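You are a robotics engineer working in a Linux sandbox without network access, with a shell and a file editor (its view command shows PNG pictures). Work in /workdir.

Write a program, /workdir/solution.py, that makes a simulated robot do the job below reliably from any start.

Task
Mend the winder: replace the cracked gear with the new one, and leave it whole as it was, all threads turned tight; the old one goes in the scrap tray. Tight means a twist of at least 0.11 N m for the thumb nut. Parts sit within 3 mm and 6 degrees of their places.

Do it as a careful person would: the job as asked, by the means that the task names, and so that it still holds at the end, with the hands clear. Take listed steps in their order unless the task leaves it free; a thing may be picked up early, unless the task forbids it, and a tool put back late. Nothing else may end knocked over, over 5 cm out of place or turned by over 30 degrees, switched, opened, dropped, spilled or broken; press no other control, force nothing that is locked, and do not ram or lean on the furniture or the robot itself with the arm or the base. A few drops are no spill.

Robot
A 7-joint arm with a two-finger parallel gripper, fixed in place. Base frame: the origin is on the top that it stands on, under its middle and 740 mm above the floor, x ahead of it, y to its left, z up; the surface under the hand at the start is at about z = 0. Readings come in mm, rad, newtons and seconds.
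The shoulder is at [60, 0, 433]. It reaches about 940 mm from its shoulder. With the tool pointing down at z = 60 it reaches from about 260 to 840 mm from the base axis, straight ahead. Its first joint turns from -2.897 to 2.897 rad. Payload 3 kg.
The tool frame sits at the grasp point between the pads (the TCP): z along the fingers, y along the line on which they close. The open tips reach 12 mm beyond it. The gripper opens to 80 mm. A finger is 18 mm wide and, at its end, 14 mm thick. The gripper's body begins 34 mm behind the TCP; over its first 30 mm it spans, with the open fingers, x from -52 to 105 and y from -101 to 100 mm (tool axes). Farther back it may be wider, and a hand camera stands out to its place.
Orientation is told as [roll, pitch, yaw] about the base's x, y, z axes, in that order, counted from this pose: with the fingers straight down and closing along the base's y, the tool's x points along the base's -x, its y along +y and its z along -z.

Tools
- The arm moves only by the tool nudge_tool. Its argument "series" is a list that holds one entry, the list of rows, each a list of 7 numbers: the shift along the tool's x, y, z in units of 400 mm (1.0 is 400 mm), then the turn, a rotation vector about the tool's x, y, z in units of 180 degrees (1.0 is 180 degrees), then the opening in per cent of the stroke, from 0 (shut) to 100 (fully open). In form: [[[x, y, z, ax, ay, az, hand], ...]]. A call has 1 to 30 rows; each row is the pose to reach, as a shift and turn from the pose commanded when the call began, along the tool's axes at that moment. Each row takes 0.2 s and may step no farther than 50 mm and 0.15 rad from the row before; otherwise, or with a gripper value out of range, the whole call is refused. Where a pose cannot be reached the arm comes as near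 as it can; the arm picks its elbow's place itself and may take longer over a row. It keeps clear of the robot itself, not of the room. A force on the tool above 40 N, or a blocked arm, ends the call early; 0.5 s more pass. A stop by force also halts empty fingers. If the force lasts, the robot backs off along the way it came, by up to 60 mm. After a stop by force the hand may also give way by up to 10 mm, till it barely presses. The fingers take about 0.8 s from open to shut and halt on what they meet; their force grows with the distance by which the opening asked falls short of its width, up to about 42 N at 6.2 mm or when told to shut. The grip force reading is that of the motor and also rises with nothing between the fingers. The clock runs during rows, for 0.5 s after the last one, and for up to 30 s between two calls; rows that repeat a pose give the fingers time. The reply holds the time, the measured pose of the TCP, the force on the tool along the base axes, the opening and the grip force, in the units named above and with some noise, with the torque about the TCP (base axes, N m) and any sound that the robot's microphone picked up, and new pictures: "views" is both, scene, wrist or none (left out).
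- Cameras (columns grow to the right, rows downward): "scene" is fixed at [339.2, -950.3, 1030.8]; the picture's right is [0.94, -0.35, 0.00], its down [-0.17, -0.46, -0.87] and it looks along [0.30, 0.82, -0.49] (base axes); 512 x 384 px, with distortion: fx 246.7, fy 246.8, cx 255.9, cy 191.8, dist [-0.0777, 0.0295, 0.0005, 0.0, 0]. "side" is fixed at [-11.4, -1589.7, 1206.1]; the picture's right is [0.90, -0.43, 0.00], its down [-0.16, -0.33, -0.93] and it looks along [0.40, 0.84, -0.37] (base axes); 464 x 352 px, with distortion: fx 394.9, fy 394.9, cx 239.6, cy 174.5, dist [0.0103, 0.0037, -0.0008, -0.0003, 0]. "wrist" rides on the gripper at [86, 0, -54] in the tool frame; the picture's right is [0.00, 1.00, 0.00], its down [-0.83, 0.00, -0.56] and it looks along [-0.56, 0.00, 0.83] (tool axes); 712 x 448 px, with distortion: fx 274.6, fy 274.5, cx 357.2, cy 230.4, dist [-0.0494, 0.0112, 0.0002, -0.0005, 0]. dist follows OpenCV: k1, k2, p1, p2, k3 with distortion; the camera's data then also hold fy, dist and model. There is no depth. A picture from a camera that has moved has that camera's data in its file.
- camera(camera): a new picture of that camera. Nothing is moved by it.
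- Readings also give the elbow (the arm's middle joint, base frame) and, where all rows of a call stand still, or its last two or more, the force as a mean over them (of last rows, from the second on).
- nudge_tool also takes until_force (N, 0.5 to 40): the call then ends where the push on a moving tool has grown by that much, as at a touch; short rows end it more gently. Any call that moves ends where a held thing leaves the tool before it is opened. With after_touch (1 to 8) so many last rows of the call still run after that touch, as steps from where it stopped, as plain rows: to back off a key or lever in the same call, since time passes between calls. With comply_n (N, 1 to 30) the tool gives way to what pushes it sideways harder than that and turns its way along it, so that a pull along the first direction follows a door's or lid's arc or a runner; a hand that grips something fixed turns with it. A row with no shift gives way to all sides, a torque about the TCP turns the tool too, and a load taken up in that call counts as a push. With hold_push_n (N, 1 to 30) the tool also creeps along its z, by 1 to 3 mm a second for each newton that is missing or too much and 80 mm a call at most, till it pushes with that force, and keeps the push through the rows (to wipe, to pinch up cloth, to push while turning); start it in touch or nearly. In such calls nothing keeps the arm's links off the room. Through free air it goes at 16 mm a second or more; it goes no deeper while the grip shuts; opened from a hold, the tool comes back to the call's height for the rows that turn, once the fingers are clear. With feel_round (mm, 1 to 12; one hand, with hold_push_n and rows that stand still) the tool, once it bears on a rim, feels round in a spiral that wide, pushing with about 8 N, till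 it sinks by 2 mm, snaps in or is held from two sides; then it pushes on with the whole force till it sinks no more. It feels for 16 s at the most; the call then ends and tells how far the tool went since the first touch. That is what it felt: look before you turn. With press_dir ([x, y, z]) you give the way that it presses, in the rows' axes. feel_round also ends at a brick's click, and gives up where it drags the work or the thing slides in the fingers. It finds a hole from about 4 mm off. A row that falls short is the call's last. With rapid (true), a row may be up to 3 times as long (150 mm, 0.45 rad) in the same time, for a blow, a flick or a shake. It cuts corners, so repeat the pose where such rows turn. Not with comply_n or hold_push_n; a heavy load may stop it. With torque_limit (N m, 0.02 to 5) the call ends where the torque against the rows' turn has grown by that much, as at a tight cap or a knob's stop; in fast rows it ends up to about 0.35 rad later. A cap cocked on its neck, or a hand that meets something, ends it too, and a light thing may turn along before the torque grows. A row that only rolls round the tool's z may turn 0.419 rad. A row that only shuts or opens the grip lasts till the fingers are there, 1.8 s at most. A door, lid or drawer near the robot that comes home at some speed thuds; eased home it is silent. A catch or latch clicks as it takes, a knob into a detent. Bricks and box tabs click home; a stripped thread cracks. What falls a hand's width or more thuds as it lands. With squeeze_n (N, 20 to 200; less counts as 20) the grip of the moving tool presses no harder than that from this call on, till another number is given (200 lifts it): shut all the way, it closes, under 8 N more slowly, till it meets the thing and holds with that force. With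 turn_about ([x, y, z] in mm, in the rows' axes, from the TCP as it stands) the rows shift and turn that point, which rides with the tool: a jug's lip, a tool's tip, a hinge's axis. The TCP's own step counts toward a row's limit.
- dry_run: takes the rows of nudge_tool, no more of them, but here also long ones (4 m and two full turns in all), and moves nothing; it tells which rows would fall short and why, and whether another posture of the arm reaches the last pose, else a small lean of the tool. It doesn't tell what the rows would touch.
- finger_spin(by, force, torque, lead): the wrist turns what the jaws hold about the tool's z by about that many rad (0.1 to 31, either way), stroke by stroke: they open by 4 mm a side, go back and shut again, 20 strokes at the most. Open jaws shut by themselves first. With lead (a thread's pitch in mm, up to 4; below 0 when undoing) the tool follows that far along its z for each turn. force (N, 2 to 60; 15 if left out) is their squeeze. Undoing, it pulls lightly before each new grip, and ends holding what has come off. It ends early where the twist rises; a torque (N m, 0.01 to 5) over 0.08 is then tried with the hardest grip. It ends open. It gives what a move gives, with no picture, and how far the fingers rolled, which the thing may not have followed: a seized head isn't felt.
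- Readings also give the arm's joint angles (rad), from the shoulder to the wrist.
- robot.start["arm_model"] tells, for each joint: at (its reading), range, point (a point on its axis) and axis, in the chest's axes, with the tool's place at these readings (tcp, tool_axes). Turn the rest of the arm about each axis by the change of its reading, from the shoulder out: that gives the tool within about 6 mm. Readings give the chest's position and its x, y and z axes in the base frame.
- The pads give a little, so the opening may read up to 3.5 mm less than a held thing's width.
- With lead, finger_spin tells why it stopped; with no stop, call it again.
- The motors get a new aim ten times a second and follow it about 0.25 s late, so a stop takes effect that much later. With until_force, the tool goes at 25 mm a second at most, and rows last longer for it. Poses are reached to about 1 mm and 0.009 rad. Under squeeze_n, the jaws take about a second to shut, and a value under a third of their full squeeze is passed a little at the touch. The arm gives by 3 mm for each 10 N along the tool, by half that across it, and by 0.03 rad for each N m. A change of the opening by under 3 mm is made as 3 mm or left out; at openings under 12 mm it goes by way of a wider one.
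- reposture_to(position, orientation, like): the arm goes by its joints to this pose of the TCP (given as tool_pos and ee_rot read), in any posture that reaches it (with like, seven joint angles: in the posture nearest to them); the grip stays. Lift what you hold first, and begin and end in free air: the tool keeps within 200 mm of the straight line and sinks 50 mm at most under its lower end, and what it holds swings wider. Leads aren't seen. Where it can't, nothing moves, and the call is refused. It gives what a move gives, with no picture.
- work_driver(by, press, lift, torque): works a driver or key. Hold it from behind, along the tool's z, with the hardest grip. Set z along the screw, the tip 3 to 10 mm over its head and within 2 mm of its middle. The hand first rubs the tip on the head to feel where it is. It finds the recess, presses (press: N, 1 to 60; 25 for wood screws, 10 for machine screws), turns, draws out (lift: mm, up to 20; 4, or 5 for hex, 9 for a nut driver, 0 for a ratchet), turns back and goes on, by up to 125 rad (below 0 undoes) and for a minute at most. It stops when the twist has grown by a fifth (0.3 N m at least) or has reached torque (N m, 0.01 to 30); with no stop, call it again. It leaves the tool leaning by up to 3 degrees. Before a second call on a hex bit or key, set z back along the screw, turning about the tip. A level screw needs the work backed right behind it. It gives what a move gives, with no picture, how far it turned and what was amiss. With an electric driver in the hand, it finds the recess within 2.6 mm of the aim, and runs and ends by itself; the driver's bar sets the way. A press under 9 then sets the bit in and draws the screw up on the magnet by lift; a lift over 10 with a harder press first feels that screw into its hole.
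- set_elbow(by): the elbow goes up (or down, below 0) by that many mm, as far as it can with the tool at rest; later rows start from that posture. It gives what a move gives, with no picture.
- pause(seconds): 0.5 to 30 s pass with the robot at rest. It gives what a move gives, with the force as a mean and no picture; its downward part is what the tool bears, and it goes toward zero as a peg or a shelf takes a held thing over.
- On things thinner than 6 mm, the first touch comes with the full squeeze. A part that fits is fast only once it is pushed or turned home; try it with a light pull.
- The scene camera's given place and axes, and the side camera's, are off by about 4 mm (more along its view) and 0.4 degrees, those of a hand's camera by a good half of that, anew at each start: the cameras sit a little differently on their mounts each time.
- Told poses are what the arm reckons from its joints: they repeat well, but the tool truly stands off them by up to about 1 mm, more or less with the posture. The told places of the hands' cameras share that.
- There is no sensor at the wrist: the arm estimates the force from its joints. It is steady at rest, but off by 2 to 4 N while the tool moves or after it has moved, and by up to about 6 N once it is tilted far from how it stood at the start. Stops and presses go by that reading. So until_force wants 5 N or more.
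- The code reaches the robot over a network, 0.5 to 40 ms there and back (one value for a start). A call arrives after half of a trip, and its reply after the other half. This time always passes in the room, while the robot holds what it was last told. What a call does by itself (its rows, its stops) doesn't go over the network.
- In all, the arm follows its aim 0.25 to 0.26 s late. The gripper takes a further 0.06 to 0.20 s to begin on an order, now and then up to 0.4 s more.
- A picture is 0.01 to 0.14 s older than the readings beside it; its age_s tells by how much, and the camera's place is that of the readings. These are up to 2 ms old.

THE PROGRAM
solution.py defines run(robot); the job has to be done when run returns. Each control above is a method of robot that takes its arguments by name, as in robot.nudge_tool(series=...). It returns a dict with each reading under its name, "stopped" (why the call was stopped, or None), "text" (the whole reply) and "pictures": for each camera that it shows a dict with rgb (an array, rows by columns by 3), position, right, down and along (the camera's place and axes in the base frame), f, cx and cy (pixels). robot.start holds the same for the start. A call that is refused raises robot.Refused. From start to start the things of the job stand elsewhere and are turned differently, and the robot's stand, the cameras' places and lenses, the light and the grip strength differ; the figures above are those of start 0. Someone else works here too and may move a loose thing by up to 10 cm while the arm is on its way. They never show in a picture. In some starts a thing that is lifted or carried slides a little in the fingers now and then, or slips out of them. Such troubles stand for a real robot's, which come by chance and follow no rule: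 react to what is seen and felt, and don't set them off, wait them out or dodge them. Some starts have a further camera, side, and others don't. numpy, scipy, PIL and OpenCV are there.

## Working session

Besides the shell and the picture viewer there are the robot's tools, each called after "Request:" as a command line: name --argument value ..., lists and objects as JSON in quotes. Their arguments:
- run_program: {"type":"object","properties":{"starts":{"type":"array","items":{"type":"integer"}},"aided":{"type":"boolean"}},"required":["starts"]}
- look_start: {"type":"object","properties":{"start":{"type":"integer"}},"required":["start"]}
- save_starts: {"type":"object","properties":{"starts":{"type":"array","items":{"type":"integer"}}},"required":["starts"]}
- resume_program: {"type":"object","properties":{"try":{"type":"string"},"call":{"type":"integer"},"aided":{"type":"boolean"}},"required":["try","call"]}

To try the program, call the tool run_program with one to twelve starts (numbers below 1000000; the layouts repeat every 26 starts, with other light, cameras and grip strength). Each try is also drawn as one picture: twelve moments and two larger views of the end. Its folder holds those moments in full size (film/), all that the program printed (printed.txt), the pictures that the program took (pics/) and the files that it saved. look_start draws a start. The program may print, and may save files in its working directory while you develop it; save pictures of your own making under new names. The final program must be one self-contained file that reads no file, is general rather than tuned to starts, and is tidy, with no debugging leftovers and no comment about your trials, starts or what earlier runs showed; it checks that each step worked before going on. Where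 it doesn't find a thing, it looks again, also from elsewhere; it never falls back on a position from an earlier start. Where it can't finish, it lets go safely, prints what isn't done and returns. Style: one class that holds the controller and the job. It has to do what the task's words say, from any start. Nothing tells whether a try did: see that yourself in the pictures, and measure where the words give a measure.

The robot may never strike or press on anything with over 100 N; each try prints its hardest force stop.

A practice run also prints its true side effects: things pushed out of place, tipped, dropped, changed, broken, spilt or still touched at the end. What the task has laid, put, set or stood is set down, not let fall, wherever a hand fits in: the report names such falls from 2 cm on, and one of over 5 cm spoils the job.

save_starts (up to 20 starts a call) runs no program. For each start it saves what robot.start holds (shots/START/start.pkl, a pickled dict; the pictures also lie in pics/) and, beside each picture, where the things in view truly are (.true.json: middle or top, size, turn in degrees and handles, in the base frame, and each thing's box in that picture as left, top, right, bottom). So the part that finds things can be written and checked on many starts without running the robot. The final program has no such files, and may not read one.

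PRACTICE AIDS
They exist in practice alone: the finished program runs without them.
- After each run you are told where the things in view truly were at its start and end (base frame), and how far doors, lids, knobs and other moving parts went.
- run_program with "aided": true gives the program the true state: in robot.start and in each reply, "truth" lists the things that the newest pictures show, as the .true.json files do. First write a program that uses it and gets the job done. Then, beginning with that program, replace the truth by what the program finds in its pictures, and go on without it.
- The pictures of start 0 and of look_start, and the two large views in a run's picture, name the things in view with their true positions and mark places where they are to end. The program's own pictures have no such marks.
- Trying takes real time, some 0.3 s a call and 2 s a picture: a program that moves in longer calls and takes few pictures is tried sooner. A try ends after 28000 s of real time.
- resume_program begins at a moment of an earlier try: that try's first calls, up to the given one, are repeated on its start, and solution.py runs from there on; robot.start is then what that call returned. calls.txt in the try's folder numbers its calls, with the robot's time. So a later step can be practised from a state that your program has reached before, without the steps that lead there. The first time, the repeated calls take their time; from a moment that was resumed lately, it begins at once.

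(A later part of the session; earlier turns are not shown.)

Request:
run_program --starts '[30,31,33,34,35,36,38,40,42,45,47,51]' --aided true

```text
start 30: the program ran to its end; ended at 95 s after 65 calls; force stops 0; side effects: none; picture: runs/036_start30/film.png
truly, at the start (base frame, mm): new gear middle [654.0, 581.0, 22.0], turned 20.0 degrees; bobbin middle [491.0, 264.0, 77.0], turned 45.0 degrees; crank middle [563.0, 337.0, 78.0], turned 45.0 degrees; thumb nut middle [548.0, 322.0, 76.0], turned 45.0 degrees; cracked gear middle [548.0, 322.0, 43.0], turned 45.0 degrees; scrap tray top [269.0, -71.0, 4.0], turned 45.0 degrees
truly, at the end (base frame, mm): new gear middle [629.0, 490.0, 22.0], turned 20.0 degrees; bobbin middle [491.0, 264.0, 77.0], turned 45.0 degrees; crank middle [563.0, 337.0, 78.0], turned 45.0 degrees; thumb nut middle [548.0, 322.0, 76.0], turned 45.0 degrees; cracked gear middle [548.0, 322.0, 43.0], turned 45.0 degrees; scrap tray top [269.0, -71.0, 4.0], turned 45.0 degrees; weaving cone middle [509.0, 778.0, 75.0], turned 45.0 degrees; weaving cone middle [608.0, 820.0, 75.0], turned 45.0 degrees; leaflet middle [264.0, 455.0, 133.0], turned 7.0 degrees

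start 31: the program ran to its end; ended at 97 s after 84 calls; force stops 0; side effects: none; picture: runs/036_start31/film.png
truly, at the start (base frame, mm): new gear middle [856.0, -275.0, 22.0], turned 139.0 degrees; bobbin middle [534.0, -160.0, 77.0], turned 0.0 degrees; crank middle [637.0, -160.0, 78.0], turned 0.0 degrees; cracked gear middle [615.0, -160.0, 43.0], turned 0.0 degrees; scrap tray top [140.0, -240.0, 4.0], turned 0.0 degrees; scrap tray middle [140.0, -240.0, 11.0], turned 0.0 degrees
truly, at the end (base frame, mm): new gear middle [762.0, -264.0, 22.0], turned 138.0 degrees; bobbin middle [534.0, -160.0, 77.0], turned 0.0 degrees; crank middle [637.0, -160.0, 78.0], turned 0.0 degrees; cracked gear middle [615.0, -160.0, 43.0], turned 0.0 degrees; scrap tray top [140.0, -240.0, 4.0], turned 0.0 degrees

start 33: the program ran to its end; ended at 98 s after 65 calls; force stops 0; side effects: none; picture: runs/036_start33/film.png
truly, at the start (base frame, mm): new gear middle [828.0, -373.0, 22.0], turned 154.0 degrees; bobbin middle [534.0, -260.0, 77.0], turned 0.0 degrees; crank middle [637.0, -260.0, 78.0], turned 0.0 degrees; thumb nut middle [615.0, -260.0, 76.0], turned 0.0 degrees; cracked gear middle [615.0, -260.0, 43.0], turned 0.0 degrees; scrap tray top [140.0, -340.0, 4.0], turned 0.0 degrees; scrap tray middle [140.0, -340.0, 11.0], turned 0.0 degrees; leaflet middle [424.0, -38.0, 133.0], turned -5.0 degrees
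truly, at the end (base frame, mm): new gear middle [694.0, -392.0, 22.0], turned 155.0 degrees; bobbin middle [534.0, -260.0, 77.0], turned 0.0 degrees; crank middle [637.0, -260.0, 78.0], turned 0.0 degrees; cracked gear middle [615.0, -260.0, 43.0], turned 0.0 degrees; scrap tray top [140.0, -340.0, 4.0], turned 0.0 degrees; leaflet middle [424.0, -38.0, 133.0], turned -5.0 degrees

start 34: the program ran to its end; ended at 88 s after 58 calls; force stops 0; side effects: none; picture: runs/036_start34/film.png
truly, at the start (base frame, mm): new gear middle [170.0, -174.0, 22.0], turned 160.0 degrees; bobbin middle [358.0, 160.0, 77.0], turned -135.0 degrees; crank middle [285.0, 87.0, 78.0], turned -135.0 degrees; thumb nut middle [300.0, 103.0, 76.0], turned -135.0 degrees; cracked gear middle [300.0, 103.0, 43.0], turned -135.0 degrees; scrap tray top [580.0, 495.0, 4.0], turned -135.0 degrees; weaving cone middle [340.0, -353.0, 75.0], turned -135.0 degrees; leaflet middle [651.0, 109.0, 133.0], turned -135.0 degrees; weaving cone middle [241.0, -396.0, 75.0], turned -135.0 degrees
truly, at the end (base frame, mm): new gear middle [170.0, -174.0, 22.0], turned 160.0 degrees; bobbin middle [358.0, 160.0, 77.0], turned -135.0 degrees; crank middle [285.0, 87.0, 78.0], turned -135.0 degrees; thumb nut middle [300.0, 103.0, 76.0], turned -135.0 degrees; cracked gear middle [300.0, 103.0, 43.0], turned -135.0 degrees; scrap tray top [580.0, 495.0, 4.0], turned -135.0 degrees; weaving cone middle [241.0, -396.0, 75.0], turned -135.0 degrees; weaving cone middle [340.0, -353.0, 75.0], turned -135.0 degrees

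start 35: the program ran to its end; ended at 97 s after 67 calls; force stops 0; side effects: none; picture: runs/036_start35/film.png
truly, at the start (base frame, mm): new gear middle [745.0, 391.0, 22.0], turned 45.0 degrees; bobbin middle [420.0, 123.0, 77.0], turned 45.0 degrees; crank middle [493.0, 196.0, 78.0], turned 45.0 degrees; thumb nut middle [477.0, 180.0, 76.0], turned 45.0 degrees; cracked gear middle [477.0, 180.0, 43.0], turned 45.0 degrees; scrap tray top [198.0, -212.0, 4.0], turned 45.0 degrees; leaflet middle [258.0, 334.0, 133.0], turned 60.0 degrees; weaving cone middle [438.0, 636.0, 75.0], turned 45.0 degrees; weaving cone middle [537.0, 679.0, 75.0], turned 45.0 degrees
truly, at the end (base frame, mm): new gear middle [716.0, 360.0, 22.0], turned 45.0 degrees; bobbin middle [420.0, 123.0, 77.0], turned 45.0 degrees; crank middle [493.0, 196.0, 78.0], turned 45.0 degrees; cracked gear middle [477.0, 180.0, 43.0], turned 45.0 degrees; scrap tray top [198.0, -212.0, 4.0], turned 45.0 degrees; weaving cone middle [537.0, 679.0, 75.0], turned 45.0 degrees; weaving cone middle [438.0, 636.0, 75.0], turned 45.0 degrees

start 36: the program ran to its end; ended at 99 s after 70 calls; force stops 0; side effects: none; picture: runs/036_start36/film.png
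truly, at the start (base frame, mm): new gear middle [776.0, -344.0, 22.0], turned -44.0 degrees; bobbin middle [434.0, -260.0, 77.0], turned 0.0 degrees; crank middle [537.0, -260.0, 78.0], turned 0.0 degrees; thumb nut middle [515.0, -260.0, 76.0], turned 0.0 degrees; cracked gear middle [515.0, -260.0, 43.0], turned 0.0 degrees; scrap tray top [40.0, -340.0, 4.0], turned 0.0 degrees; leaflet middle [501.0, -9.0, 133.0], turned 1.0 degrees; weaving cone middle [810.0, 90.0, 75.0], turned 0.0 degrees
truly, at the end (base frame, mm): new gear middle [729.0, -336.0, 22.0], turned -44.0 degrees; bobbin middle [434.0, -260.0, 77.0], turned 0.0 degrees; crank middle [537.0, -260.0, 78.0], turned 0.0 degrees; cracked gear middle [515.0, -260.0, 43.0], turned 0.0 degrees; scrap tray top [40.0, -340.0, 4.0], turned 0.0 degrees; leaflet middle [501.0, -9.0, 133.0], turned 1.0 degrees; weaving cone middle [910.0, 50.0, 75.0], turned 0.0 degrees; weaving cone middle [810.0, 90.0, 75.0], turned 0.0 degrees

start 38: the program ran to its end; ended at 91 s after 64 calls; force stops 0; side effects: none; picture: runs/036_start38/film.png
truly, at the start (base frame, mm): new gear middle [836.0, -276.0, 22.0], turned -80.0 degrees; bobbin middle [534.0, -160.0, 77.0], turned 0.0 degrees; crank middle [637.0, -160.0, 78.0], turned 0.0 degrees; thumb nut middle [615.0, -160.0, 76.0], turned 0.0 degrees; cracked gear middle [615.0, -160.0, 43.0], turned 0.0 degrees; scrap tray top [140.0, -240.0, 4.0], turned 0.0 degrees; scrap tray middle [140.0, -240.0, 11.0], turned 0.0 degrees
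truly, at the end (base frame, mm): new gear middle [751.0, -280.0, 22.0], turned -80.0 degrees; bobbin middle [534.0, -160.0, 77.0], turned 0.0 degrees; crank middle [637.0, -160.0, 78.0], turned 0.0 degrees; cracked gear middle [615.0, -160.0, 43.0], turned 0.0 degrees; scrap tray top [140.0, -240.0, 4.0], turned 0.0 degrees

start 40: the program ran to its end; ended at 94 s after 63 calls; force stops 0; side effects: none; picture: runs/036_start40/film.png
truly, at the start (base frame, mm): new gear middle [826.0, -259.0, 22.0], turned 43.0 degrees; bobbin middle [434.0, -260.0, 77.0], turned 0.0 degrees; crank middle [537.0, -260.0, 78.0], turned 0.0 degrees; thumb nut middle [515.0, -260.0, 76.0], turned 0.0 degrees; cracked gear middle [515.0, -260.0, 43.0], turned 0.0 degrees; scrap tray top [40.0, -340.0, 4.0], turned 0.0 degrees; leaflet middle [402.0, -54.0, 133.0], turned -1.0 degrees
truly, at the end (base frame, mm): new gear middle [768.0, -251.0, 22.0], turned 43.0 degrees; bobbin middle [434.0, -260.0, 77.0], turned 0.0 degrees; crank middle [537.0, -260.0, 78.0], turned 0.0 degrees; cracked gear middle [515.0, -260.0, 43.0], turned 0.0 degrees; scrap tray top [40.0, -340.0, 4.0], turned 0.0 degrees; weaving cone middle [910.0, 50.0, 75.0], turned 0.0 degrees; weaving cone middle [810.0, 90.0, 75.0], turned 0.0 degrees; leaflet middle [402.0, -54.0, 133.0], turned -1.0 degrees

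start 42: the program ran to its end; ended at 92 s after 61 calls; force stops 0; side effects: none; picture: runs/036_start42/film.png
truly, at the start (base frame, mm): new gear middle [826.0, -294.0, 22.0], turned -86.0 degrees; bobbin middle [484.0, -260.0, 77.0], turned 0.0 degrees; crank middle [587.0, -260.0, 78.0], turned 0.0 degrees; thumb nut middle [565.0, -260.0, 76.0], turned 0.0 degrees; cracked gear middle [565.0, -260.0, 43.0], turned 0.0 degrees; scrap tray top [90.0, -340.0, 4.0], turned 0.0 degrees; leaflet middle [510.0, 3.0, 133.0], turned 1.0 degrees
truly, at the end (base frame, mm): new gear middle [757.0, -275.0, 22.0], turned -86.0 degrees; bobbin middle [484.0, -260.0, 77.0], turned 0.0 degrees; crank middle [587.0, -260.0, 78.0], turned 0.0 degrees; cracked gear middle [565.0, -260.0, 43.0], turned 0.0 degrees; scrap tray top [90.0, -340.0, 4.0], turned 0.0 degrees; leaflet middle [510.0, 3.0, 133.0], turned 1.0 degrees; weaving cone middle [860.0, 90.0, 75.0], turned 0.0 degrees; weaving cone middle [960.0, 50.0, 75.0], turned 0.0 degrees

start 45: the program ran to its end; ended at 93 s after 63 calls; force stops 0; side effects: none; picture: runs/036_start45/film.png
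truly, at the start (base frame, mm): new gear middle [802.0, -201.0, 22.0], turned 24.0 degrees; bobbin middle [484.0, -260.0, 77.0], turned 0.0 degrees; crank middle [587.0, -260.0, 78.0], turned 0.0 degrees; thumb nut middle [565.0, -260.0, 76.0], turned 0.0 degrees; cracked gear middle [565.0, -260.0, 43.0], turned 0.0 degrees; scrap tray top [90.0, -340.0, 4.0], turned 0.0 degrees; leaflet middle [482.0, -13.0, 133.0], turned 2.0 degrees
truly, at the end (base frame, mm): new gear middle [781.0, -204.0, 22.0], turned 24.0 degrees; bobbin middle [484.0, -260.0, 77.0], turned 0.0 degrees; crank middle [587.0, -260.0, 78.0], turned 0.0 degrees; cracked gear middle [565.0, -260.0, 43.0], turned 0.0 degrees; scrap tray top [90.0, -340.0, 4.0], turned 0.0 degrees; weaving cone middle [860.0, 90.0, 75.0], turned 0.0 degrees; leaflet middle [482.0, -13.0, 133.0], turned 2.0 degrees

start 47: the program ran to its end; ended at 118 s after 77 calls; force stops 0; side effects: none; picture: runs/036_start47/film.png
truly, at the start (base frame, mm): new gear middle [847.0, -182.0, 22.0], turned 164.0 degrees; bobbin middle [484.0, -160.0, 77.0], turned 0.0 degrees; crank middle [587.0, -160.0, 78.0], turned 0.0 degrees; thumb nut middle [565.0, -160.0, 76.0], turned 0.0 degrees; cracked gear middle [565.0, -160.0, 43.0], turned 0.0 degrees; scrap tray top [90.0, -240.0, 4.0], turned 0.0 degrees; leaflet middle [435.0, 79.0, 133.0], turned 9.0 degrees
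truly, at the end (base frame, mm): new gear middle [788.0, -175.0, 22.0], turned 164.0 degrees; bobbin middle [484.0, -160.0, 77.0], turned 0.0 degrees; crank middle [587.0, -160.0, 78.0], turned 0.0 degrees; thumb nut middle [565.0, -160.0, 76.0], turned 0.0 degrees; cracked gear middle [565.0, -160.0, 43.0], turned 0.0 degrees; scrap tray top [90.0, -240.0, 4.0], turned 0.0 degrees; weaving cone middle [960.0, 150.0, 75.0], turned 0.0 degrees; weaving cone middle [860.0, 190.0, 75.0], turned 0.0 degrees; leaflet middle [435.0, 79.0, 133.0], turned 9.0 degrees

start 51: the program ran to its end; ended at 109 s after 74 calls; force stops 0; side effects: none; picture: runs/036_start51/film.png
truly, at the start (base frame, mm): new gear middle [333.0, 738.0, 22.0], turned -90.0 degrees; bobbin middle [210.0, 434.0, 77.0], turned 90.0 degrees; crank middle [210.0, 536.0, 78.0], turned 90.0 degrees; thumb nut middle [210.0, 515.0, 76.0], turned 90.0 degrees; cracked gear middle [210.0, 515.0, 43.0], turned 90.0 degrees; scrap tray top [290.0, 40.0, 4.0], turned 90.0 degrees; scrap tray middle [290.0, 40.0, 11.0], turned 90.0 degrees
truly, at the end (base frame, mm): new gear middle [336.0, 706.0, 22.0], turned -89.0 degrees; bobbin middle [210.0, 434.0, 77.0], turned 90.0 degrees; crank middle [210.0, 536.0, 78.0], turned 90.0 degrees; thumb nut middle [210.0, 515.0, 76.0], turned 90.0 degrees; cracked gear middle [210.0, 515.0, 43.0], turned 90.0 degrees; scrap tray top [290.0, 40.0, 4.0], turned 90.0 degrees
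```

```bash
cd /workdir; ls; ls runs | tail -30; wc -l src/*.py; grep -h "leaflet\|slide\|spot\|head\|LEFT\|leant\|TROUBLE" runs/036_*/log.txt | cut -c1-200 | head -80
```

```text
__pycache__
dev
pics
runs
shots
solution.py
src
start0
028_start3
028_start8
029_start8
030_start8
031_start8
032_start11
032_start20
032_start7
032_start8
033_start1
033_start11
033_start20
033_start3
034_start0
035_start17
035_start23
035_start4
035_start5
036_start30
036_start31
036_start33
036_start34
036_start35
036_start36
036_start38
036_start40
036_start42
036_start45
036_start47
036_start51
  213 src/a_head.py
  338 src/b_vis.py
  207 src/c_robot.py
  852 src/d_job.py
 1610 total
[19 t30]   leaflet None true [264.0, 455.0, 133.0] y7.0 t0 cpu 4.7
[32 t50] spot nut (580.0,172.0,0.1 y0.0 t0.0)
[33 t50] spot crank (664.0,252.0,0.0 y0.0 t0.0)
[34 t50] spot bobbin (516.0,108.0,0.0 y0.0 t0.0)
[37 t50] slide [794.01   0.75  26.67   0.3   -0.18   1.02] [-36.85 -87.56   0.  ] head -5.636294320044556 76.23714731540579 1.317565440000001
[58 t84] head 74.4471690852991
[65 t95] LEFT close_in True
[20 t35]   leaflet (423.2,41.4,0.0 y-0.2 t0.3) true [420.0, 44.0, 133.0] y0.0 t0 cpu 4.6
[35 t57] spot nut (540.0,-292.0,0.1 y0.0 t0.0)
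[36 t57] spot crank (431.9,-292.0,0.0 y0.0 t0.0)
[37 t57] spot bobbin (628.0,-316.0,0.0 y0.0 t0.0)
[50 t57] slide [811.66  -0.3   26.67   0.16  -0.31   0.47] [-74.24 100.57   0.  ] head 93.36831772683753 63.6385602973871 1.0753138799999995
[77 t88] head 126.56209511363011
[84 t97] LEFT close_in True
[20 t34]   leaflet None true [424.0, -38.0, 133.0] y-5.0 t0 cpu 4.4
[35 t56] spot nut (532.0,-388.0,0.1 y0.0 t0.0)
[36 t56] spot crank (423.9,-388.0,0.0 y0.0 t0.0)
[37 t56] spot bobbin (332.0,-324.0,0.0 y0.0 t0.0)
[39 t56] slide [815.64  -0.48  26.7    0.01  -0.35   0.03] [-128.59  -19.08    0.  ] head 64.9491164956226 86.13896154016183 0.9814463500000006
[58 t89] head 126.95026540879132
[65 t98] LEFT close_in True
[32 t49]   leaflet (650.7,108.5,0.1 y-135.0 t0.1) true [651.0, 109.0, 133.0] y-135.0 t0 cpu 7.1
[45 t71] spot nut (420.0,-148.0,0.1 y0.0 t0.0)
[46 t71] spot crank (487.9,292.0,0.0 y0.0 t0.0)
[47 t71] spot bobbin (460.0,380.0,0.0 y0.0 t0.0)
[49 t71] head 116.04139168084484
[58 t88] LEFT close_in False
[25 t39]   leaflet None true [258.0, 334.0, 133.0] y60.0 t0 cpu 5.3
[38 t59] spot nut (628.0,148.0,0.1 y0.0 t0.0)
[39 t59] spot crank (503.9,36.0,0.0 y0.0 t0.0)
[40 t59] spot bobbin (436.0,-44.0,0.0 y0.0 t0.0)
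[42 t59] slide [748.85   0.5   25.57   0.    -0.2    0.01] [-34.   -29.48   0.  ] head 124.84072257213562 109.82458206474638 0.5404725290000023
[60 t86] head 107.6610874307561
[67 t97] LEFT close_in True
[27 t41]   leaflet (502.8,-7.7,0.5 y0.8 t0.4) true [501.0, -9.0, 133.0] y1.0 t0 cpu 7.0
[40 t62] spot nut (436.0,-388.0,0.1 y0.0 t0.0)
[41 t62] spot crank (503.9,-412.0,0.0 y0.0 t0.0)
[42 t62] spot bobbin (348.0,-388.0,0.0 y0.0 t0.0)
[44 t62] slide [753.37  -0.45  25.43   0.    -0.2    0.01] [-47.06  16.89   0.  ] head 105.34422599101096 72.1808859944413 0.6606729499999986
[62 t89] head 126.11647931877292
[70 t99] LEFT close_in True
[21 t33]   leaflet (365.8,85.6,-0.1 y2.3 t0.1) true [368.0, 86.0, 133.0] y2.0 t0 cpu 4.8
[34 t53] spot nut (540.0,-292.0,0.1 y0.0 t0.0)
[35 t53] spot crank (712.0,-28.0,0.0 y0.0 t0.0)
[36 t53] spot bobbin (452.0,-292.0,0.0 y0.0 t0.0)
[38 t53] slide [782.65  -0.37  25.46   0.    -0.2    0.02] [-84.86  -4.79   0.  ] head 89.72733844446547 74.37317352432183 0.7932482600000004
[57 t82] head 126.31767270556992
[64 t91] LEFT close_in True
[20 t32]   leaflet (405.8,-51.0,0.2 y-0.7 t0.3) true [402.0, -54.0, 133.0] y-1.0 t0 cpu 4.9
[34 t53] spot nut (596.0,-388.0,0.1 y0.0 t0.0)
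[35 t53] spot crank (415.9,-388.0,0.0 y0.0 t0.0)
[36 t53] spot bobbin (324.0,-388.0,0.0 y0.0 t0.0)
[38 t53] slide [772.17  -0.34  25.52   0.    -0.2    0.02] [-69.98   1.7    0.  ] head 67.16228763908981 37.601509330998795 1.0735739899999999
[56 t84] head 125.22498080014503
[63 t94] LEFT close_in True
[19 t31]   leaflet (511.9,3.3,-0.0 y0.8 t0.2) true [510.0, 3.0, 133.0] y1.0 t0 cpu 4.5
[32 t50] spot nut (484.0,-388.0,0.1 y0.0 t0.0)
[33 t50] spot crank (584.0,-404.0,0.0 y0.0 t0.0)
[34 t50] spot bobbin (396.0,-388.0,0.0 y0.0 t0.0)
[36 t50] slide [778.66  -0.37  25.18   0.    -0.2    0.01] [-72.38  19.65   0.  ] head 103.9115784186898 70.40756163119596 1.1596216299999984
[54 t81] head 125.85733101583457
[61 t92] LEFT close_in True
[20 t33]   leaflet None true [482.0, -13.0, 133.0] y2.0 t0 cpu 5.0
[33 t52] spot nut (484.0,-388.0,0.1 y0.0 t0.0)
[34 t52] spot crank (584.0,-404.0,0.0 y0.0 t0.0)
[35 t52] spot bobbin (396.0,-388.0,0.0 y0.0 t0.0)
[37 t52] slide [728.    -0.29  26.42   0.3   -0.18   1.03] [-24.31  -5.82   0.  ] head 39.114939549310975 56.38734735640571 0.46684510000000046
[56 t82] head 29.257040256664084
[63 t93] LEFT close_in True
[35 t54]   leaflet (437.2,80.6,-0.1 y8.9 t0.0) true [435.0, 79.0, 133.0] y9.0 t0 cpu 10.9
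[48 t80] spot nut (492.0,-292.0,0.1 y0.0 t0.0)
[49 t80] spot crank (600.0,-300.0,0.0 y0.0 t0.0)
[50 t80] spot bobbin (404.0,-292.0,0.0 y0.0 t0.0)
[52 t80] slide [767.11  -0.24  25.35   0.    -0.2    0.02] [-64.82  -4.86   0.  ] head 104.33834257346653 63.26683233413064 0.7082662100000015
[70 t109] head 125.77726529677409
[77 t118] LEFT close_in True
[20 t33]   leaflet (-69.2,432.5,-0.0 y92.9 t0.2) true [-71.0, 430.0, 133.0] y93.0 t0 cpu 4.3
[34 t53] spot nut (340.0,436.0,0.1 y0.0 t0.0)
[35 t53] spot crank (319.9,348.0,0.0 y0.0 t0.0)
[36 t53] spot bobbin (308.0,252.0,0.0 y0.0 t0.0)
```

```bash
cd /workdir; cat src/d_job.py
```

```text
class WinderMender:
    """Drives the arm, keeps track of the things on the table and does the job."""

    def __init__(self, robot):
        self.robot = robot
        self.mount = np.eye(4)
        self.opening = 80.0
        self.held = None
        self.in_hand = None
        self.lost = None
        self.stuck = False
        self.blocked = []
        self.things = known_things()
        self.seats = {}
        self.heading = None
        self.table = np.zeros(MAP_POINTS.shape[:2], bool)
        self.clutter = np.zeros(MAP_POINTS.shape[:2], np.float32)
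        self.take_reading(robot.start)

    # Moving

    def take_reading(self, reply):
        self.reply = reply
        self.tool = pose(reply['tool_pos'], Rotation.from_euler('xyz', reply['ee_rot']).as_matrix() @ DOWN)
        if self.held:
            self.things[self.held].pose = self.tool @ self.in_hand
            if reply['finger_gap'] < self.things[self.held].width - 6:
                self.lost, self.held = self.held, None
                raise Trouble(f'the {self.lost} slipped out of the fingers')

    def row(self, offset=np.eye(4)):
        """A row for a pose that is given in the tool's frame."""
        spin = Rotation.from_matrix(offset[:3, :3]).as_rotvec()
        return [float(value) for value in (*offset[:3, 3] / 400, *spin / np.pi, self.opening / 0.8)]

    def send(self, rows, **options):
        """Runs rows and tells whether they were stopped."""
        self.take_reading(self.robot.nudge_tool(series=[rows], **options))
        return bool(self.reply['stopped'])

    def follow(self, poses, **options):
        """Goes through poses and tells whether it was stopped or fell short on the way."""
        for first in range(0, len(poses), 20):
            back, leg = np.linalg.inv(self.tool), poses[first:first + 20]
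            if self.send([self.row(back @ target) for target in leg], **options):
                return True
            distance, angle = apart(self.tool, leg[-1])
            if distance > 10 or angle > 0.06:
                return True
        return False

    def move(self, target, step=30, **options):
        """Goes straight to a pose and tells whether it was stopped on the way."""
        distance, angle = apart(self.tool, target)
        count = int(max(distance / step, angle / 0.13)) + 1
        spin = Rotation.from_matrix(target[:3, :3] @ self.tool[:3, :3].T).as_rotvec()
        return self.follow([pose(self.tool[:3, 3] + share * (target[:3, 3] - self.tool[:3, 3]),
                                 turn(share * spin) @ self.tool[:3, :3])
                            for share in np.arange(1, count + 1) / count], **options)

    def rise(self, height, step=20, **options):
        return self.move(raised(self.tool, height), step, **options)

    def route(self, target):
        """A way to a pose round the robot and over all that stands between, bowed to keep low and over bare table."""
        heights, room, underside = self.relief(), self.room(), self.underside()
        start, end = to_polar(self.tool), to_polar(target)
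        scale = np.array([1, (start[0] + end[0]) / 2, 1, 100, 100, 100])
        chord = (end - start) * scale
        shares = np.linspace(0, 1, int(np.linalg.norm(chord) / 7) + 2)
        along, routes = shares * np.linalg.norm(np.delete(chord, 2)), []
        for bow in (0, -0.1, 0.1, -0.2, 0.2, -0.35, 0.35):
            aside = np.array([chord[1], -chord[0], 0, 0, 0, 0]) * bow
            path = start + (np.outer(shares, chord) + np.outer(np.sin(np.pi * shares), aside)) / scale
            poses = [from_polar(point) for point in path]
            least = path[:, 2] + [lack_of_height(heights, tool, underside) for tool in poses]
            kept = [0, -1] if self.held else slice(None)
            least[kept] = np.maximum(least, path[:, 2])[kept]
            path[:, 2] = (least - 1.2 * np.maximum(np.abs(along[:, None] - along) - 15, 0)).max(1)
            cost = 0.02 * np.maximum(path[:, 0] - max(start[0], end[0], 680), 0)
            cost += [0.02 * cramp(from_polar(point)) for point in path]
            if self.held:
                cost += 0.03 * np.maximum(70 - read_map(room, np.array(poses)[:, :3, 3]), 0)
            path = np.vstack([start, path])
            routes.append((np.linalg.norm(np.diff(path, axis=0) * scale, axis=1) @ (1 + cost), path))
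        return min(routes, key=itemgetter(0))[1]

    def travel(self, target):
        path = paced(self.route(target), 18 if self.held else 35)
        self.stuck = True
        for leg in np.array_split(path, int(np.ptp(path[:, 1]) / 0.8) + 1):
            if self.follow([from_polar(point) for point in leg]):
                raise Trouble('the arm did not get through')
            self.raise_elbow()
        if self.move(target, 15):
            raise Trouble('the arm did not get there')
        self.stuck = False

    def free_arm(self):
        """Takes the arm back to an easy posture; by its joints, if its wrist or shoulder has turned over."""
        bearing = float(bearing_of(self.tool[:3, 3]))
        if np.abs(self.reply['joint angles'])[[2, 4]].max() > 1.2:
            self.rise(max(SURVEY_HEIGHT - self.tool[2, 3], 0))
            self.take_reading(self.robot.reposture_to(position=point_at(450, bearing, SURVEY_HEIGHT).tolist(),
                                                      orientation=[0, 0, bearing], like=[bearing, 0, 0, 2.2, 0, 1, 0]))
        self.travel(self.clear_of_all(hand_pose(point_at(450, bearing, 150), bearing)))

    def raise_elbow(self):
        """The elbow drifts aside as the arm swings round; this brings it back over the arm."""
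        aside = turn([0, 0, -bearing_of(self.tool[:3, 3])])[1] @ (self.reply['elbow'] - point_at(0, 0, 0))
        if abs(aside) > 55 and not cramp(self.tool):
            self.take_reading(self.robot.set_elbow(by=100))

    def grip(self, opening):
        self.opening = opening
        self.send([self.row()] * 2)

    def can_reach(self, *targets):
        ends = [to_polar(target) for target in (self.tool, *targets)]
        path = np.concatenate([np.linspace(start, end, 6)[1:] for start, end in zip(ends, ends[1:])])
        rows = [self.row(np.linalg.inv(self.tool) @ from_polar(point)) for point in path]
        return not self.robot.dry_run(series=[rows]).get('would fall short')

    # The map

    def placed(self, *left_out):
        return [thing for name, thing in self.things.items() if thing.pose is not None and name not in left_out]

    def relief(self, *left_out):
        """The heights of all that stands on the table, widened by a margin."""
        heights = height_map(self.placed(self.held, *left_out) + [STAND])
        return widened(np.maximum(heights, self.clutter), 8)

    def room(self, *left_out):
        """For each place on the table, how far it is to the next thing or edge."""
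        return distance_to(~self.table | (height_map(self.placed(self.held, *left_out) + [STAND]) > 0))

    def underside(self):
        """The low points of the hand and its load, in the tool's frame."""
        points = [hand_points(self.reply['finger_gap'])]
        if self.held:
            corners = corners_of(Record(shape=self.things[self.held].shape, pose=np.eye(4)))
            points += [apply(self.in_hand, corners * [share, share, 1]) for share in (0.3, 0.65, 1)]
        return np.concatenate(points)

    def clear_of_all(self, tool):
        """A pose of the hand, moved out and up till the arm has room."""
        tool = eased(tool)
        return raised(tool, max(lack_of_height(self.relief(), tool, self.underside()), 0))

    def chart_table(self, views):
        """Marks the table's free top; what else stands on it counts as tall if it is broad, but not over the winder."""
        seen, free = np.zeros_like(self.table), np.zeros_like(self.table)
        for view in views:
            pixels = project(view, MAP_POINTS)
            plain = sample((~hidden(view, self.placed() + [STAND])).astype(np.float32), pixels, 0) > 0.99
            free |= plain & (sample(likeness(view, STUFF['table']), pixels, 0) > 0.35)
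            seen |= plain
        to_known = distance_to(height_map(self.placed('leaflet') + [STAND]) > 0)
        free = cv2.medianBlur((free | (to_known == 0) | ~seen & (to_known < 80)).astype(np.uint8), 5)
        labels = cv2.connectedComponents(free)[1]
        self.table = labels == read_map(labels, self.things['winder'].pose[:3, 3])
        span = cv2.fillConvexPoly(np.zeros_like(free), cv2.convexHull(cv2.findNonZero(self.table.astype(np.uint8))), 1)
        depth = distance_to(self.table | ~seen) * span
        walls = np.minimum(5 * widened(depth, 90), 280) * (widened(depth, 16) > 0)
        funnel = 2.5 * np.maximum(distance_to(height_map([self.things['winder']]) > 0) - 40, 0)
        self.clutter = np.minimum(walls, funnel)

    def find_leaflet(self, views):
        """The broadest thing on the chart is likely the leaflet; its true shape leaves the arm more room."""
        leaflet, broad = self.things['leaflet'], distance_to(self.clutter < 100)
        views = views + [self.overview(MAP_POINTS[np.unravel_index(broad.argmax(), broad.shape)])]
        results = [fit(views, Record(shape=leaflet.shape, pose=peak.pose), self.placed(), ROUGH, (20, 10, 5, 3, 2))
                   for view in views
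                   for peak in sweep(view, leaflet_marks(), view.camera[:3, 3], 600, np.arange(120) * np.pi / 60)
                   if not read_map(self.table, apply(peak.pose, [(x, -70, 0) for x in (-150, 0, 150)])).any()]
        results = [result for result in results if result.match >= FOUND and result.found > 180]
        if results:
            leaflet.pose = max(results, key=lambda result: result.match * result.found).pose
        self.chart_table(views)

    # Seeing

    def look(self):
        self.send([self.row()], views='wrist')
        fingers = Record(shape=finger_shape(self.reply['finger_gap']), pose=self.tool)
        return make_view(self.reply['pictures']['wrist'], self.mount, [fingers, STAND])

    def look_from(self, tool):
        self.travel(self.clear_of_all(tool))
        return self.look()

    def overview(self, point, height=SURVEY_HEIGHT):
        """Looks steeply down on a point."""
        radius, bearing = np.clip(radius_of(point) + 20, 300, 680), np.clip(bearing_of(point), -1.7, 1.7)
        lean = np.interp(radius, (300, 680), (-0.55, -0.15))
        return self.look_from(hand_pose(point_at(radius, bearing, height), bearing, lean))

    def overviews(self):
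        """Views of the whole table, the nearest first."""
        points = [point_at(radius, bearing, 0) for radius, count in ((330, 4), (640, 5))
                  for bearing in np.linspace(-1.35, 1.35, count)]
        while points:
            nearest = np.argmin([np.linalg.norm(point[:2] - self.tool[:2, 3]) for point in points])
            yield self.overview(points.pop(nearest))

    def measure(self, name, views, spread=None, guess=None, reaches=(8, 4, 2, 2)):
        """Fits a thing to pictures, from a guess and from the poses that are easily taken for it."""
        thing = self.things[name]
        guess = thing.pose if guess is None else guess
        guesses, spread = [guess], spread or (RESTING if tilt_of(guess) < 0.03 else LOOSE)
        if name == 'crank' and name != self.held and self.on_axle(name, guess):
            seat = upright(self.seats[name][:3, 3], yaw_of(guess))
            guesses, spread = [seat @ tipped(angle) for angle in (0.07, 0.25, 0.43, 0.6)], LOOSE
        elif name in RIPPLE and reaches[0] > 2:
            guesses.append(guess @ upright((0, 0, 0), RIPPLE[name] / 2))
        elif name == 'bobbin' and tilt_of(guess) < 0.2:
            spread = (*spread[:5], 1e-4)
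        results = [fit(views, Record(shape=thing.shape, pose=start), self.placed(name), spread, reaches)
                   for start in guesses]
        return max(results, key=lambda result: result.match + 0.03 * (result is results[0]))

    def on_axle(self, name, place):
        if name not in self.seats:
            return False
        offset = (place - self.seats[name])[:3, 3]
        return np.linalg.norm(offset[:2]) < 5 and offset[2] > -4

    def square_up(self, view):
        """The new gear's teeth tell its yaw but for whole teeth; the square on its hub tells those."""
        gear = self.things['new gear']
        around = self.placed('new gear') + [Record(shape=gear.shape[:2], pose=gear.pose)]
        square = [solid('steel', gear.shape[2].points), gear.shape[3]]
        poses = [gear.pose @ upright((0, 0, 0), teeth * np.pi / 20) for teeth in range(-5, 5)]
        gear.pose = max(poses, key=lambda guess: fit([view], Record(shape=square, pose=guess), around,
                                                     (0.3,) * 3 + (1e-3,) * 3, (2, 2)).match)

    def seek(self, name, view, middle, radius):
        """Searches a picture for a thing that stands on the table."""
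        thing = self.things[name]
        turns = {'tray': 48, 'crank': 36, 'winder': 72, 'nut': 2}.get(name, 1)
        yaws = np.arange(turns) * 2 * np.pi / thing.symmetry / turns
        results = [self.measure(name, [view], RESTING, peak.pose, (10, 6, 3, 2))
                   for peak in sweep(view, top_view(thing.shape), middle, radius, yaws)]
        return max(results, key=lambda result: result.match, default=Record(match=0, pose=None))

    def locate(self, name):
        """Measures a thing where it was last, or else searches for it; tells whether it was still there."""
        result = self.measure(name, [self.look()])
        if result.match < FOUND:
            self.search(name)
            return False
        self.things[name].pose = result.pose
        return True

    def search(self, name):
        """Looks for a thing round its last place, then farther out, then all over the table."""
        place = self.things[name].pose[:3, 3]
        self.rise(max(180 - self.tool[2, 3], 0))
        if self.examine(name, place, 130) or self.examine(name, place, 260):
            return
        for view in self.overviews():
            glimpse = self.seek(name, view, view.camera[:3, 3], 450)
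            if glimpse.match > 0.6 * FOUND and self.examine(name, glimpse.pose[:3, 3], 80):
                return
        raise Trouble(f'the {name} was not found')

    def examine(self, name, middle, radius):
        """Looks at a place from three sides and tells whether a thing lies there, whichever way up."""
        thing, across = self.things[name], turn([0, 0, bearing_of(middle)]) @ [0, 100, 0]
        views = [self.overview(middle + side * across, 120 + radius * 0.8) for side in (-1, 1, 0)]
        if name == 'tray':
            results = [self.seek(name, view, middle, radius) for view in views]
        else:
            guesses = rummage(views, thing.shape, self.placed(name), self.table, middle, radius)
            results = [self.measure(name, views, FALLEN, guess) for guess in guesses]
        results = [result for result in results if result.match >= FOUND
< truncated lines 278-533 >
...        if np.cos(np.arctan2(goal[1, 2], goal[0, 2]) - bearing_of(goal[:3, 3])) < -0.4]
        costs = [min((plan[0] for plan in self.grasps(name, goals)), default=np.inf) for goals in (righted, lying)]
        goals = lying if costs[0] > costs[1] + 8 else righted
        self.pick(name, goals)
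        self.set_down(self.carry(goals, 32)[0])

    def is_askew(self):
        """Tells whether the load sits too crookedly in the fingers to be fitted."""
        lean, offset = np.pi - tilt_of(self.in_hand), np.linalg.norm(self.in_hand[:2, 3])
        return lean > 0.09 or offset > 2.5 if self.held == 'nut' else lean > 0.65

    def is_threaded(self):
        return self.held != 'nut' and self.on_axle('nut', self.things['nut'].pose)

    def draw_nearer(self, name):
        """Slides a gear that lies out of reach toward the robot, with the shut fingers pressed on its face."""
        gear = self.things[name]
        for _ in range(4):
            self.overview(gear.pose[:3, 3], 200)
            self.locate(name)
            centre = gear.pose[:3, 3]
            if radius_of(centre) <= REACH:
                return
            touch, way = self.plan_slide(name)
            self.grip(0)
            self.travel(raised(touch, 45))
            self.locate(name)
            if np.linalg.norm(gear.pose[:3, 3] - centre) > 6:
                continue
            self.move(raised(touch, 10), 10)
            self.move(raised(touch, -6), 1.5, until_force=6)
            start = self.tool
            self.move(pose(way) @ start, 4, hold_push_n=6, press_dir=self.down())
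            gear.pose = pose([*(self.tool - start)[:2, 3], 0]) @ gear.pose
            self.rise(60)
        raise Trouble(f'the {name} could not be drawn nearer')

    def plan_slide(self, name):
        """The hand's pose on the gear's face, and the shortest clear way from there to within reach."""
        centre, room, heights = self.things[name].pose[:3, 3], self.room(name), self.relief()
        bearing, plans = bearing_of(centre), []
        for angle in bearing + np.pi + np.linspace(-1.2, 1.2, 25):
            direction = np.array([np.cos(angle), np.sin(angle), 0])
            steps = np.arange(10, 260, 5)[:, None] * direction
            steps = steps[:np.argmax(np.append(radius_of(centre + steps) < REACH - 14, True)) + 1]
            tight = max(72 - read_map(room, centre + steps).min(), 0)
            for swing, lean in product((0, -0.5, 0.5, -1, 1), (0.2, 0.35, 0.5)):
                touch = hand_pose(centre + 44 * direction + [0, 0, 24 + 8 * lean], bearing + swing, lean)
                worst = max(effort(heights, pose(step) @ touch, HAND_UNDERSIDE) for step in (0 * direction, *steps[::-6]))
                plans.append((len(steps) + 5 * (tight + worst), touch, steps[-1]))
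        for _, touch, way in sorted(plans, key=itemgetter(0))[:60]:
            if self.can_reach(raised(touch, 45), raised(touch, -6)):
                return touch, way
        raise Trouble(f'the {name} is out of reach')

    # Fitting parts

    def align(self, name):
        """Brings the load to just over its axle and returns the pose in which it is to sit."""
        thing = self.things[name]
        goal, view = self.carry(self.places_on_axle(name), thing.entry + 8)
        if self.is_askew():
            raise Trouble(f'the {name} has shifted in the fingers')
        if name == 'crank':
            gear = self.things['new gear']
            gear.pose = self.measure('new gear', [view]).pose
            goal = goal @ upright((0, 0, 0), wrap(yaw_of(gear.pose) - yaw_of(goal), np.pi / 2))
        self.bring(raised(goal, thing.entry + 3))
        return goal

    def down(self):
        """The way straight down, in the tool's axes."""
        return [float(share) for share in -self.tool[2, :3]]

    def feel_in(self, name, goal, attempt):
        """Works a part past what it rests on: the end of its axle, the gear's teeth or the corners of its hub."""
        height, yaw = self.things[name].pose[2, 3], yaw_of(self.things[name].pose)
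        if name == 'crank':
            self.rise(5)
            self.bring(upright([*goal[:2, 3], height + 5], yaw_of(goal)) @ pose(turn([0, 0, 2.1 * attempt])[0]))
        elif name == 'bobbin' and height - goal[2, 3] < 15:
            self.rise(5)
            self.bring(upright([*goal[:2, 3], height + 5], yaw + 2 * np.pi / PINION_TEETH / 3))
        else:
            self.send([self.row()] * 2, hold_push_n=6, press_dir=self.down(), feel_round=3)

    def slide_on(self, name):
        """Lowers the load onto its axle and lets go of it; the crank is not pressed, or it would tip."""
        thing, goal = self.things[name], self.align(name)
        for attempt in range(4):
            height = thing.pose[2, 3] - goal[2, 3]
            self.rise(-height + (0.3 if name == 'crank' else -1.5), 1.5, until_force=7)
            self.measure_load()
            if self.is_seated(name, 1.5):
                break
            self.feel_in(name, goal, attempt)
        else:
            self.lift_out(name)
            if name == 'crank':
                self.square_up(self.look_from(self.tool @ pose([0, 45, 0])))
            raise Trouble(f'the {name} does not go onto its axle')
        self.let_go()
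        self.locate(name)
        if not (tilt_of(thing.pose) < 0.28 if name == 'crank' else self.is_seated(name, 2)):
            raise Trouble(f'the {name} does not sit right')

    def is_seated(self, name, tolerance):
        place = self.things[name].pose
        offset = place[:3, 3] - self.seats[name][:3, 3]
        return abs(offset[2]) < tolerance and np.linalg.norm(offset[:2]) < 3.5 and tilt_of(place) < 0.1

    # The nut

    def reach_nut(self, side):
        """Puts the open fingers round the nut on its stud, with the camera to one side of the bobbin."""
        nut, heading = self.things['nut'], self.heading + side * SWING
        self.grip(nut.width + 11)
        self.travel(hand_pose(apply(nut.pose, nut.grasp) + [0, 0, 30], heading))
        self.locate('nut')
        if self.move(hand_pose(apply(nut.pose, nut.grasp), heading), 4, until_force=8):
            raise Trouble('the fingers did not get round the nut')
        self.locate('nut')
        nut.pose = upright(nut.pose[:3, 3], yaw_of(nut.pose))

    def swing_to(self, side):
        """The turn about the tool's axis that takes the hand to one side of the bobbin."""
        return wrap(heading_of(self.tool) - self.heading - side * SWING)

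    def rolling(self, angle, step, lead=0.0):
        """Rows that turn the hand about its own axis and leave its aim where it is, but for a thread's lead."""
        count = int(abs(angle) / step) + 1
        return [self.row(upright((0, 0, lead * share / (2 * np.pi)), share))
                for share in angle * np.arange(1, count + 1) / count]

    def regrip_nut(self, side, squeeze=FULL_SQUEEZE):
        """Takes the nut afresh, by the pair of flats that lies nearest to one end of the stroke."""
        nut, angle = self.things['nut'], self.swing_to(0.8 * side)
        angle += wrap(heading_of(self.tool) - angle - yaw_of(nut.pose) - np.pi / 8, 2 * np.pi / nut.symmetry)
        self.opening = nut.width + 11
        rows = [self.row()] + self.rolling(angle, 0.4) + [self.row(upright((0, 0, 0), angle))]
        self.opening = 0
        self.send(rows + [self.row(upright((0, 0, 0), angle))], squeeze_n=squeeze)
        if abs(self.reply['finger_gap'] - nut.width) > 4:
            raise Trouble('the fingers missed the nut')

    def turn_nut(self, angle, step, **options):
        """Turns the gripped nut along its thread, tighter if angle is positive; tells whether it was stopped."""
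        nut, before = self.things['nut'], self.tool
        stopped = self.send(self.rolling(angle, step, PITCH), **options)
        if not self.held:
            turned = yaw_of(np.linalg.inv(before) @ self.tool)
            nut.pose = nut.pose @ upright((0, 0, -PITCH * turned / (2 * np.pi)), -turned)
        return stopped

    def nut_is_free(self):
        """Pulls lightly at the nut; if it stays, the hand goes back."""
        height = self.tool[2, 3]
        self.send([self.row(pose([0, 0, -3.5]))] * 2)
        if self.tool[2, 3] - height > 1.6:
            return True
        self.send([self.row(pose([0, 0, 3.5]))])
        return False

    def unscrew_nut(self):
        nut = self.things['nut']
        self.reach_nut(-1)
        for _ in range(MOST_STROKES):
            self.regrip_nut(-1)
            self.turn_nut(self.swing_to(1), 0.4)
            if nut.pose[2, 3] - self.seats['nut'][2, 3] > nut.entry / 2 and self.nut_is_free():
                nut.pose = raised(nut.pose, 3)
                self.take_hold('nut')
                return self.lift_out('nut')
        raise Trouble('the nut does not come off')

    def start_nut(self):
        """Sets the held nut on its stud and turns it till the thread has caught."""
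        nut, goal = self.things['nut'], self.align('nut')
        for attempt in range(4):
            self.bring(raised(goal, nut.entry - 6), 1, until_force=6)
            if attempt:
                self.feel_in('nut', goal, attempt)
            self.turn_nut(self.swing_to(-1), 0.13, torque_limit=TIGHT)
            if not self.nut_is_free():
                self.held = None
                return
            self.bring(raised(goal, nut.entry + 2))
        raise Trouble('the thread does not catch')

    def measure_nut(self):
        """Lets go of the nut on its stud, and measures it from beside the bobbin."""
        self.grip(self.things['nut'].width + 11)
        self.send(self.rolling(self.swing_to(1), 0.3))
        self.locate('nut')

    def pull_tight(self):
        """Turns the nut in small steps and tells whether it came to hold the wanted twist."""
        self.regrip_nut(1)
        slack = self.reply['ft_torque'][2]
        for _ in range(20):
            self.turn_nut(0.025, 0.1)
            twist = self.reply['ft_torque'][2] - slack
            if twist > TIGHT:
                print(f'The nut holds a twist of {twist:.2f} N m.')
                return True
        return False

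    def tighten_nut(self):
        """Runs the nut down its stud in a light grip, which would slip before it harmed the thread."""
        self.reach_nut(1)
        for _ in range(MOST_STROKES):
            self.regrip_nut(1, LIGHT_SQUEEZE)
            if self.turn_nut(self.swing_to(-1), 0.2, torque_limit=0.7 * TIGHT):
                self.measure_nut()
                if self.is_seated('nut', 1.5) and self.pull_tight():
                    self.measure_nut()
                    return self.rise(60)
        raise Trouble('the nut does not get tight')

    # The job

    def put_aside(self, name):
        if self.held != name:
            if name == 'nut' and self.is_threaded():
                self.unscrew_nut()
            else:
                self.pick(name, self.free_places(name))
        self.set_down(self.carry(self.free_places(name), 32)[0])

    def scrap(self, name):
        if self.held != name:
            self.pick(name, self.places_in_tray())
        goal, view = self.carry(self.places_in_tray(), 32)
        tray = self.measure('tray', [view])
        if tray.match < 0.6 * FOUND or apart(tray.pose, self.things['tray'].pose)[0] > 6:
            self.search('tray')
            raise Trouble('the tray was not in its place')
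        self.set_down(goal)

    def refit(self, name):
        if self.held != name:
            self.pick(name, self.places_on_axle(name))
        self.slide_on(name)

    def screw_on(self, name):
        if not self.is_threaded():
            if self.held != name:
                self.pick(name, self.places_on_axle(name))
            self.start_nut()
        self.tighten_nut()

    def inspect(self):
        """Checks from two sides that every part sits in its place, and that the old gear lies in the tray."""
        above = apply(self.things['plate'].pose, [-20, 0, 170])
        views = [self.look_from(hand_pose(above, self.heading + swing)) for swing in (-0.8, 0.8)]
        for name in ('new gear', 'bobbin', 'crank', 'nut'):
            result = self.measure(name, views, LOOSE)
            self.things[name].pose = result.pose
            if result.match < FOUND or not self.is_seated(name, 3):
                raise Trouble(f'the {name} is not in its place')
        self.overview(self.things['tray'].pose[:3, 3], 260)
        self.locate('cracked gear')
        inside = np.linalg.inv(self.things['tray'].pose) @ self.things['cracked gear'].pose
        if np.abs(inside[:2, 3]).max() > 25:
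            raise Trouble('the cracked gear is not in the tray')

    def steps(self):
        return [('find the things', self.survey), ('measure the winder', self.study_winder),
                ('take the nut off', self.put_aside, 'nut'), ('take the crank off', self.put_aside, 'crank'),
                ('take the bobbin off', self.put_aside, 'bobbin'), ('scrap the old gear', self.scrap, 'cracked gear'),
                ('fit the new gear', self.refit, 'new gear'), ('fit the bobbin', self.refit, 'bobbin'),
                ('fit the crank', self.refit, 'crank'), ('screw the nut on', self.screw_on, 'nut'),
                ('check the winder', self.inspect)]

    def attempt(self, step, *arguments):
        """Does a step, again if there is trouble, and tells whether it worked."""
        for _ in range(ATTEMPTS):
            try:
                self.recover()
                step(*arguments)
                return True
            except (Trouble, self.robot.Refused) as trouble:
                print(f'Trouble: {trouble}.')
        return False

    def recover(self):
        """Frees a cramped arm, finds a part that has slipped out of the fingers and stands up what has fallen."""
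        if self.stuck:
            self.free_arm()
        if self.held and self.is_askew():
            self.put_aside(self.held)
        if self.lost:
            self.search(self.lost)
            self.lost = None
        for name in 3 * list(self.seats):
            if not self.held and self.has_fallen(name):
                self.stand_up(name)

    def withdraw(self):
        """Sets down what is held, if need be where it is, and takes the hand clear."""
        with suppress(Trouble, self.robot.Refused):
            if self.held:
                self.put_aside(self.held)
        with suppress(Trouble, self.robot.Refused):
            if self.held:
                self.rise(-self.tool[2, 3], 3, until_force=6)
        self.held = None
        self.grip(min(self.reply['finger_gap'] + 12, 80))
        self.rise(max(250 - self.tool[2, 3], 0))

    def mend(self):
        steps = self.steps()
        while steps and self.attempt(*steps[0][1:]):
            steps.pop(0)
        self.withdraw()
        print('Not done: ' + ', '.join(step[0] for step in steps) + '.' if steps else 'The winder is mended.')


def run(robot):
    WinderMender(robot).mend()
```

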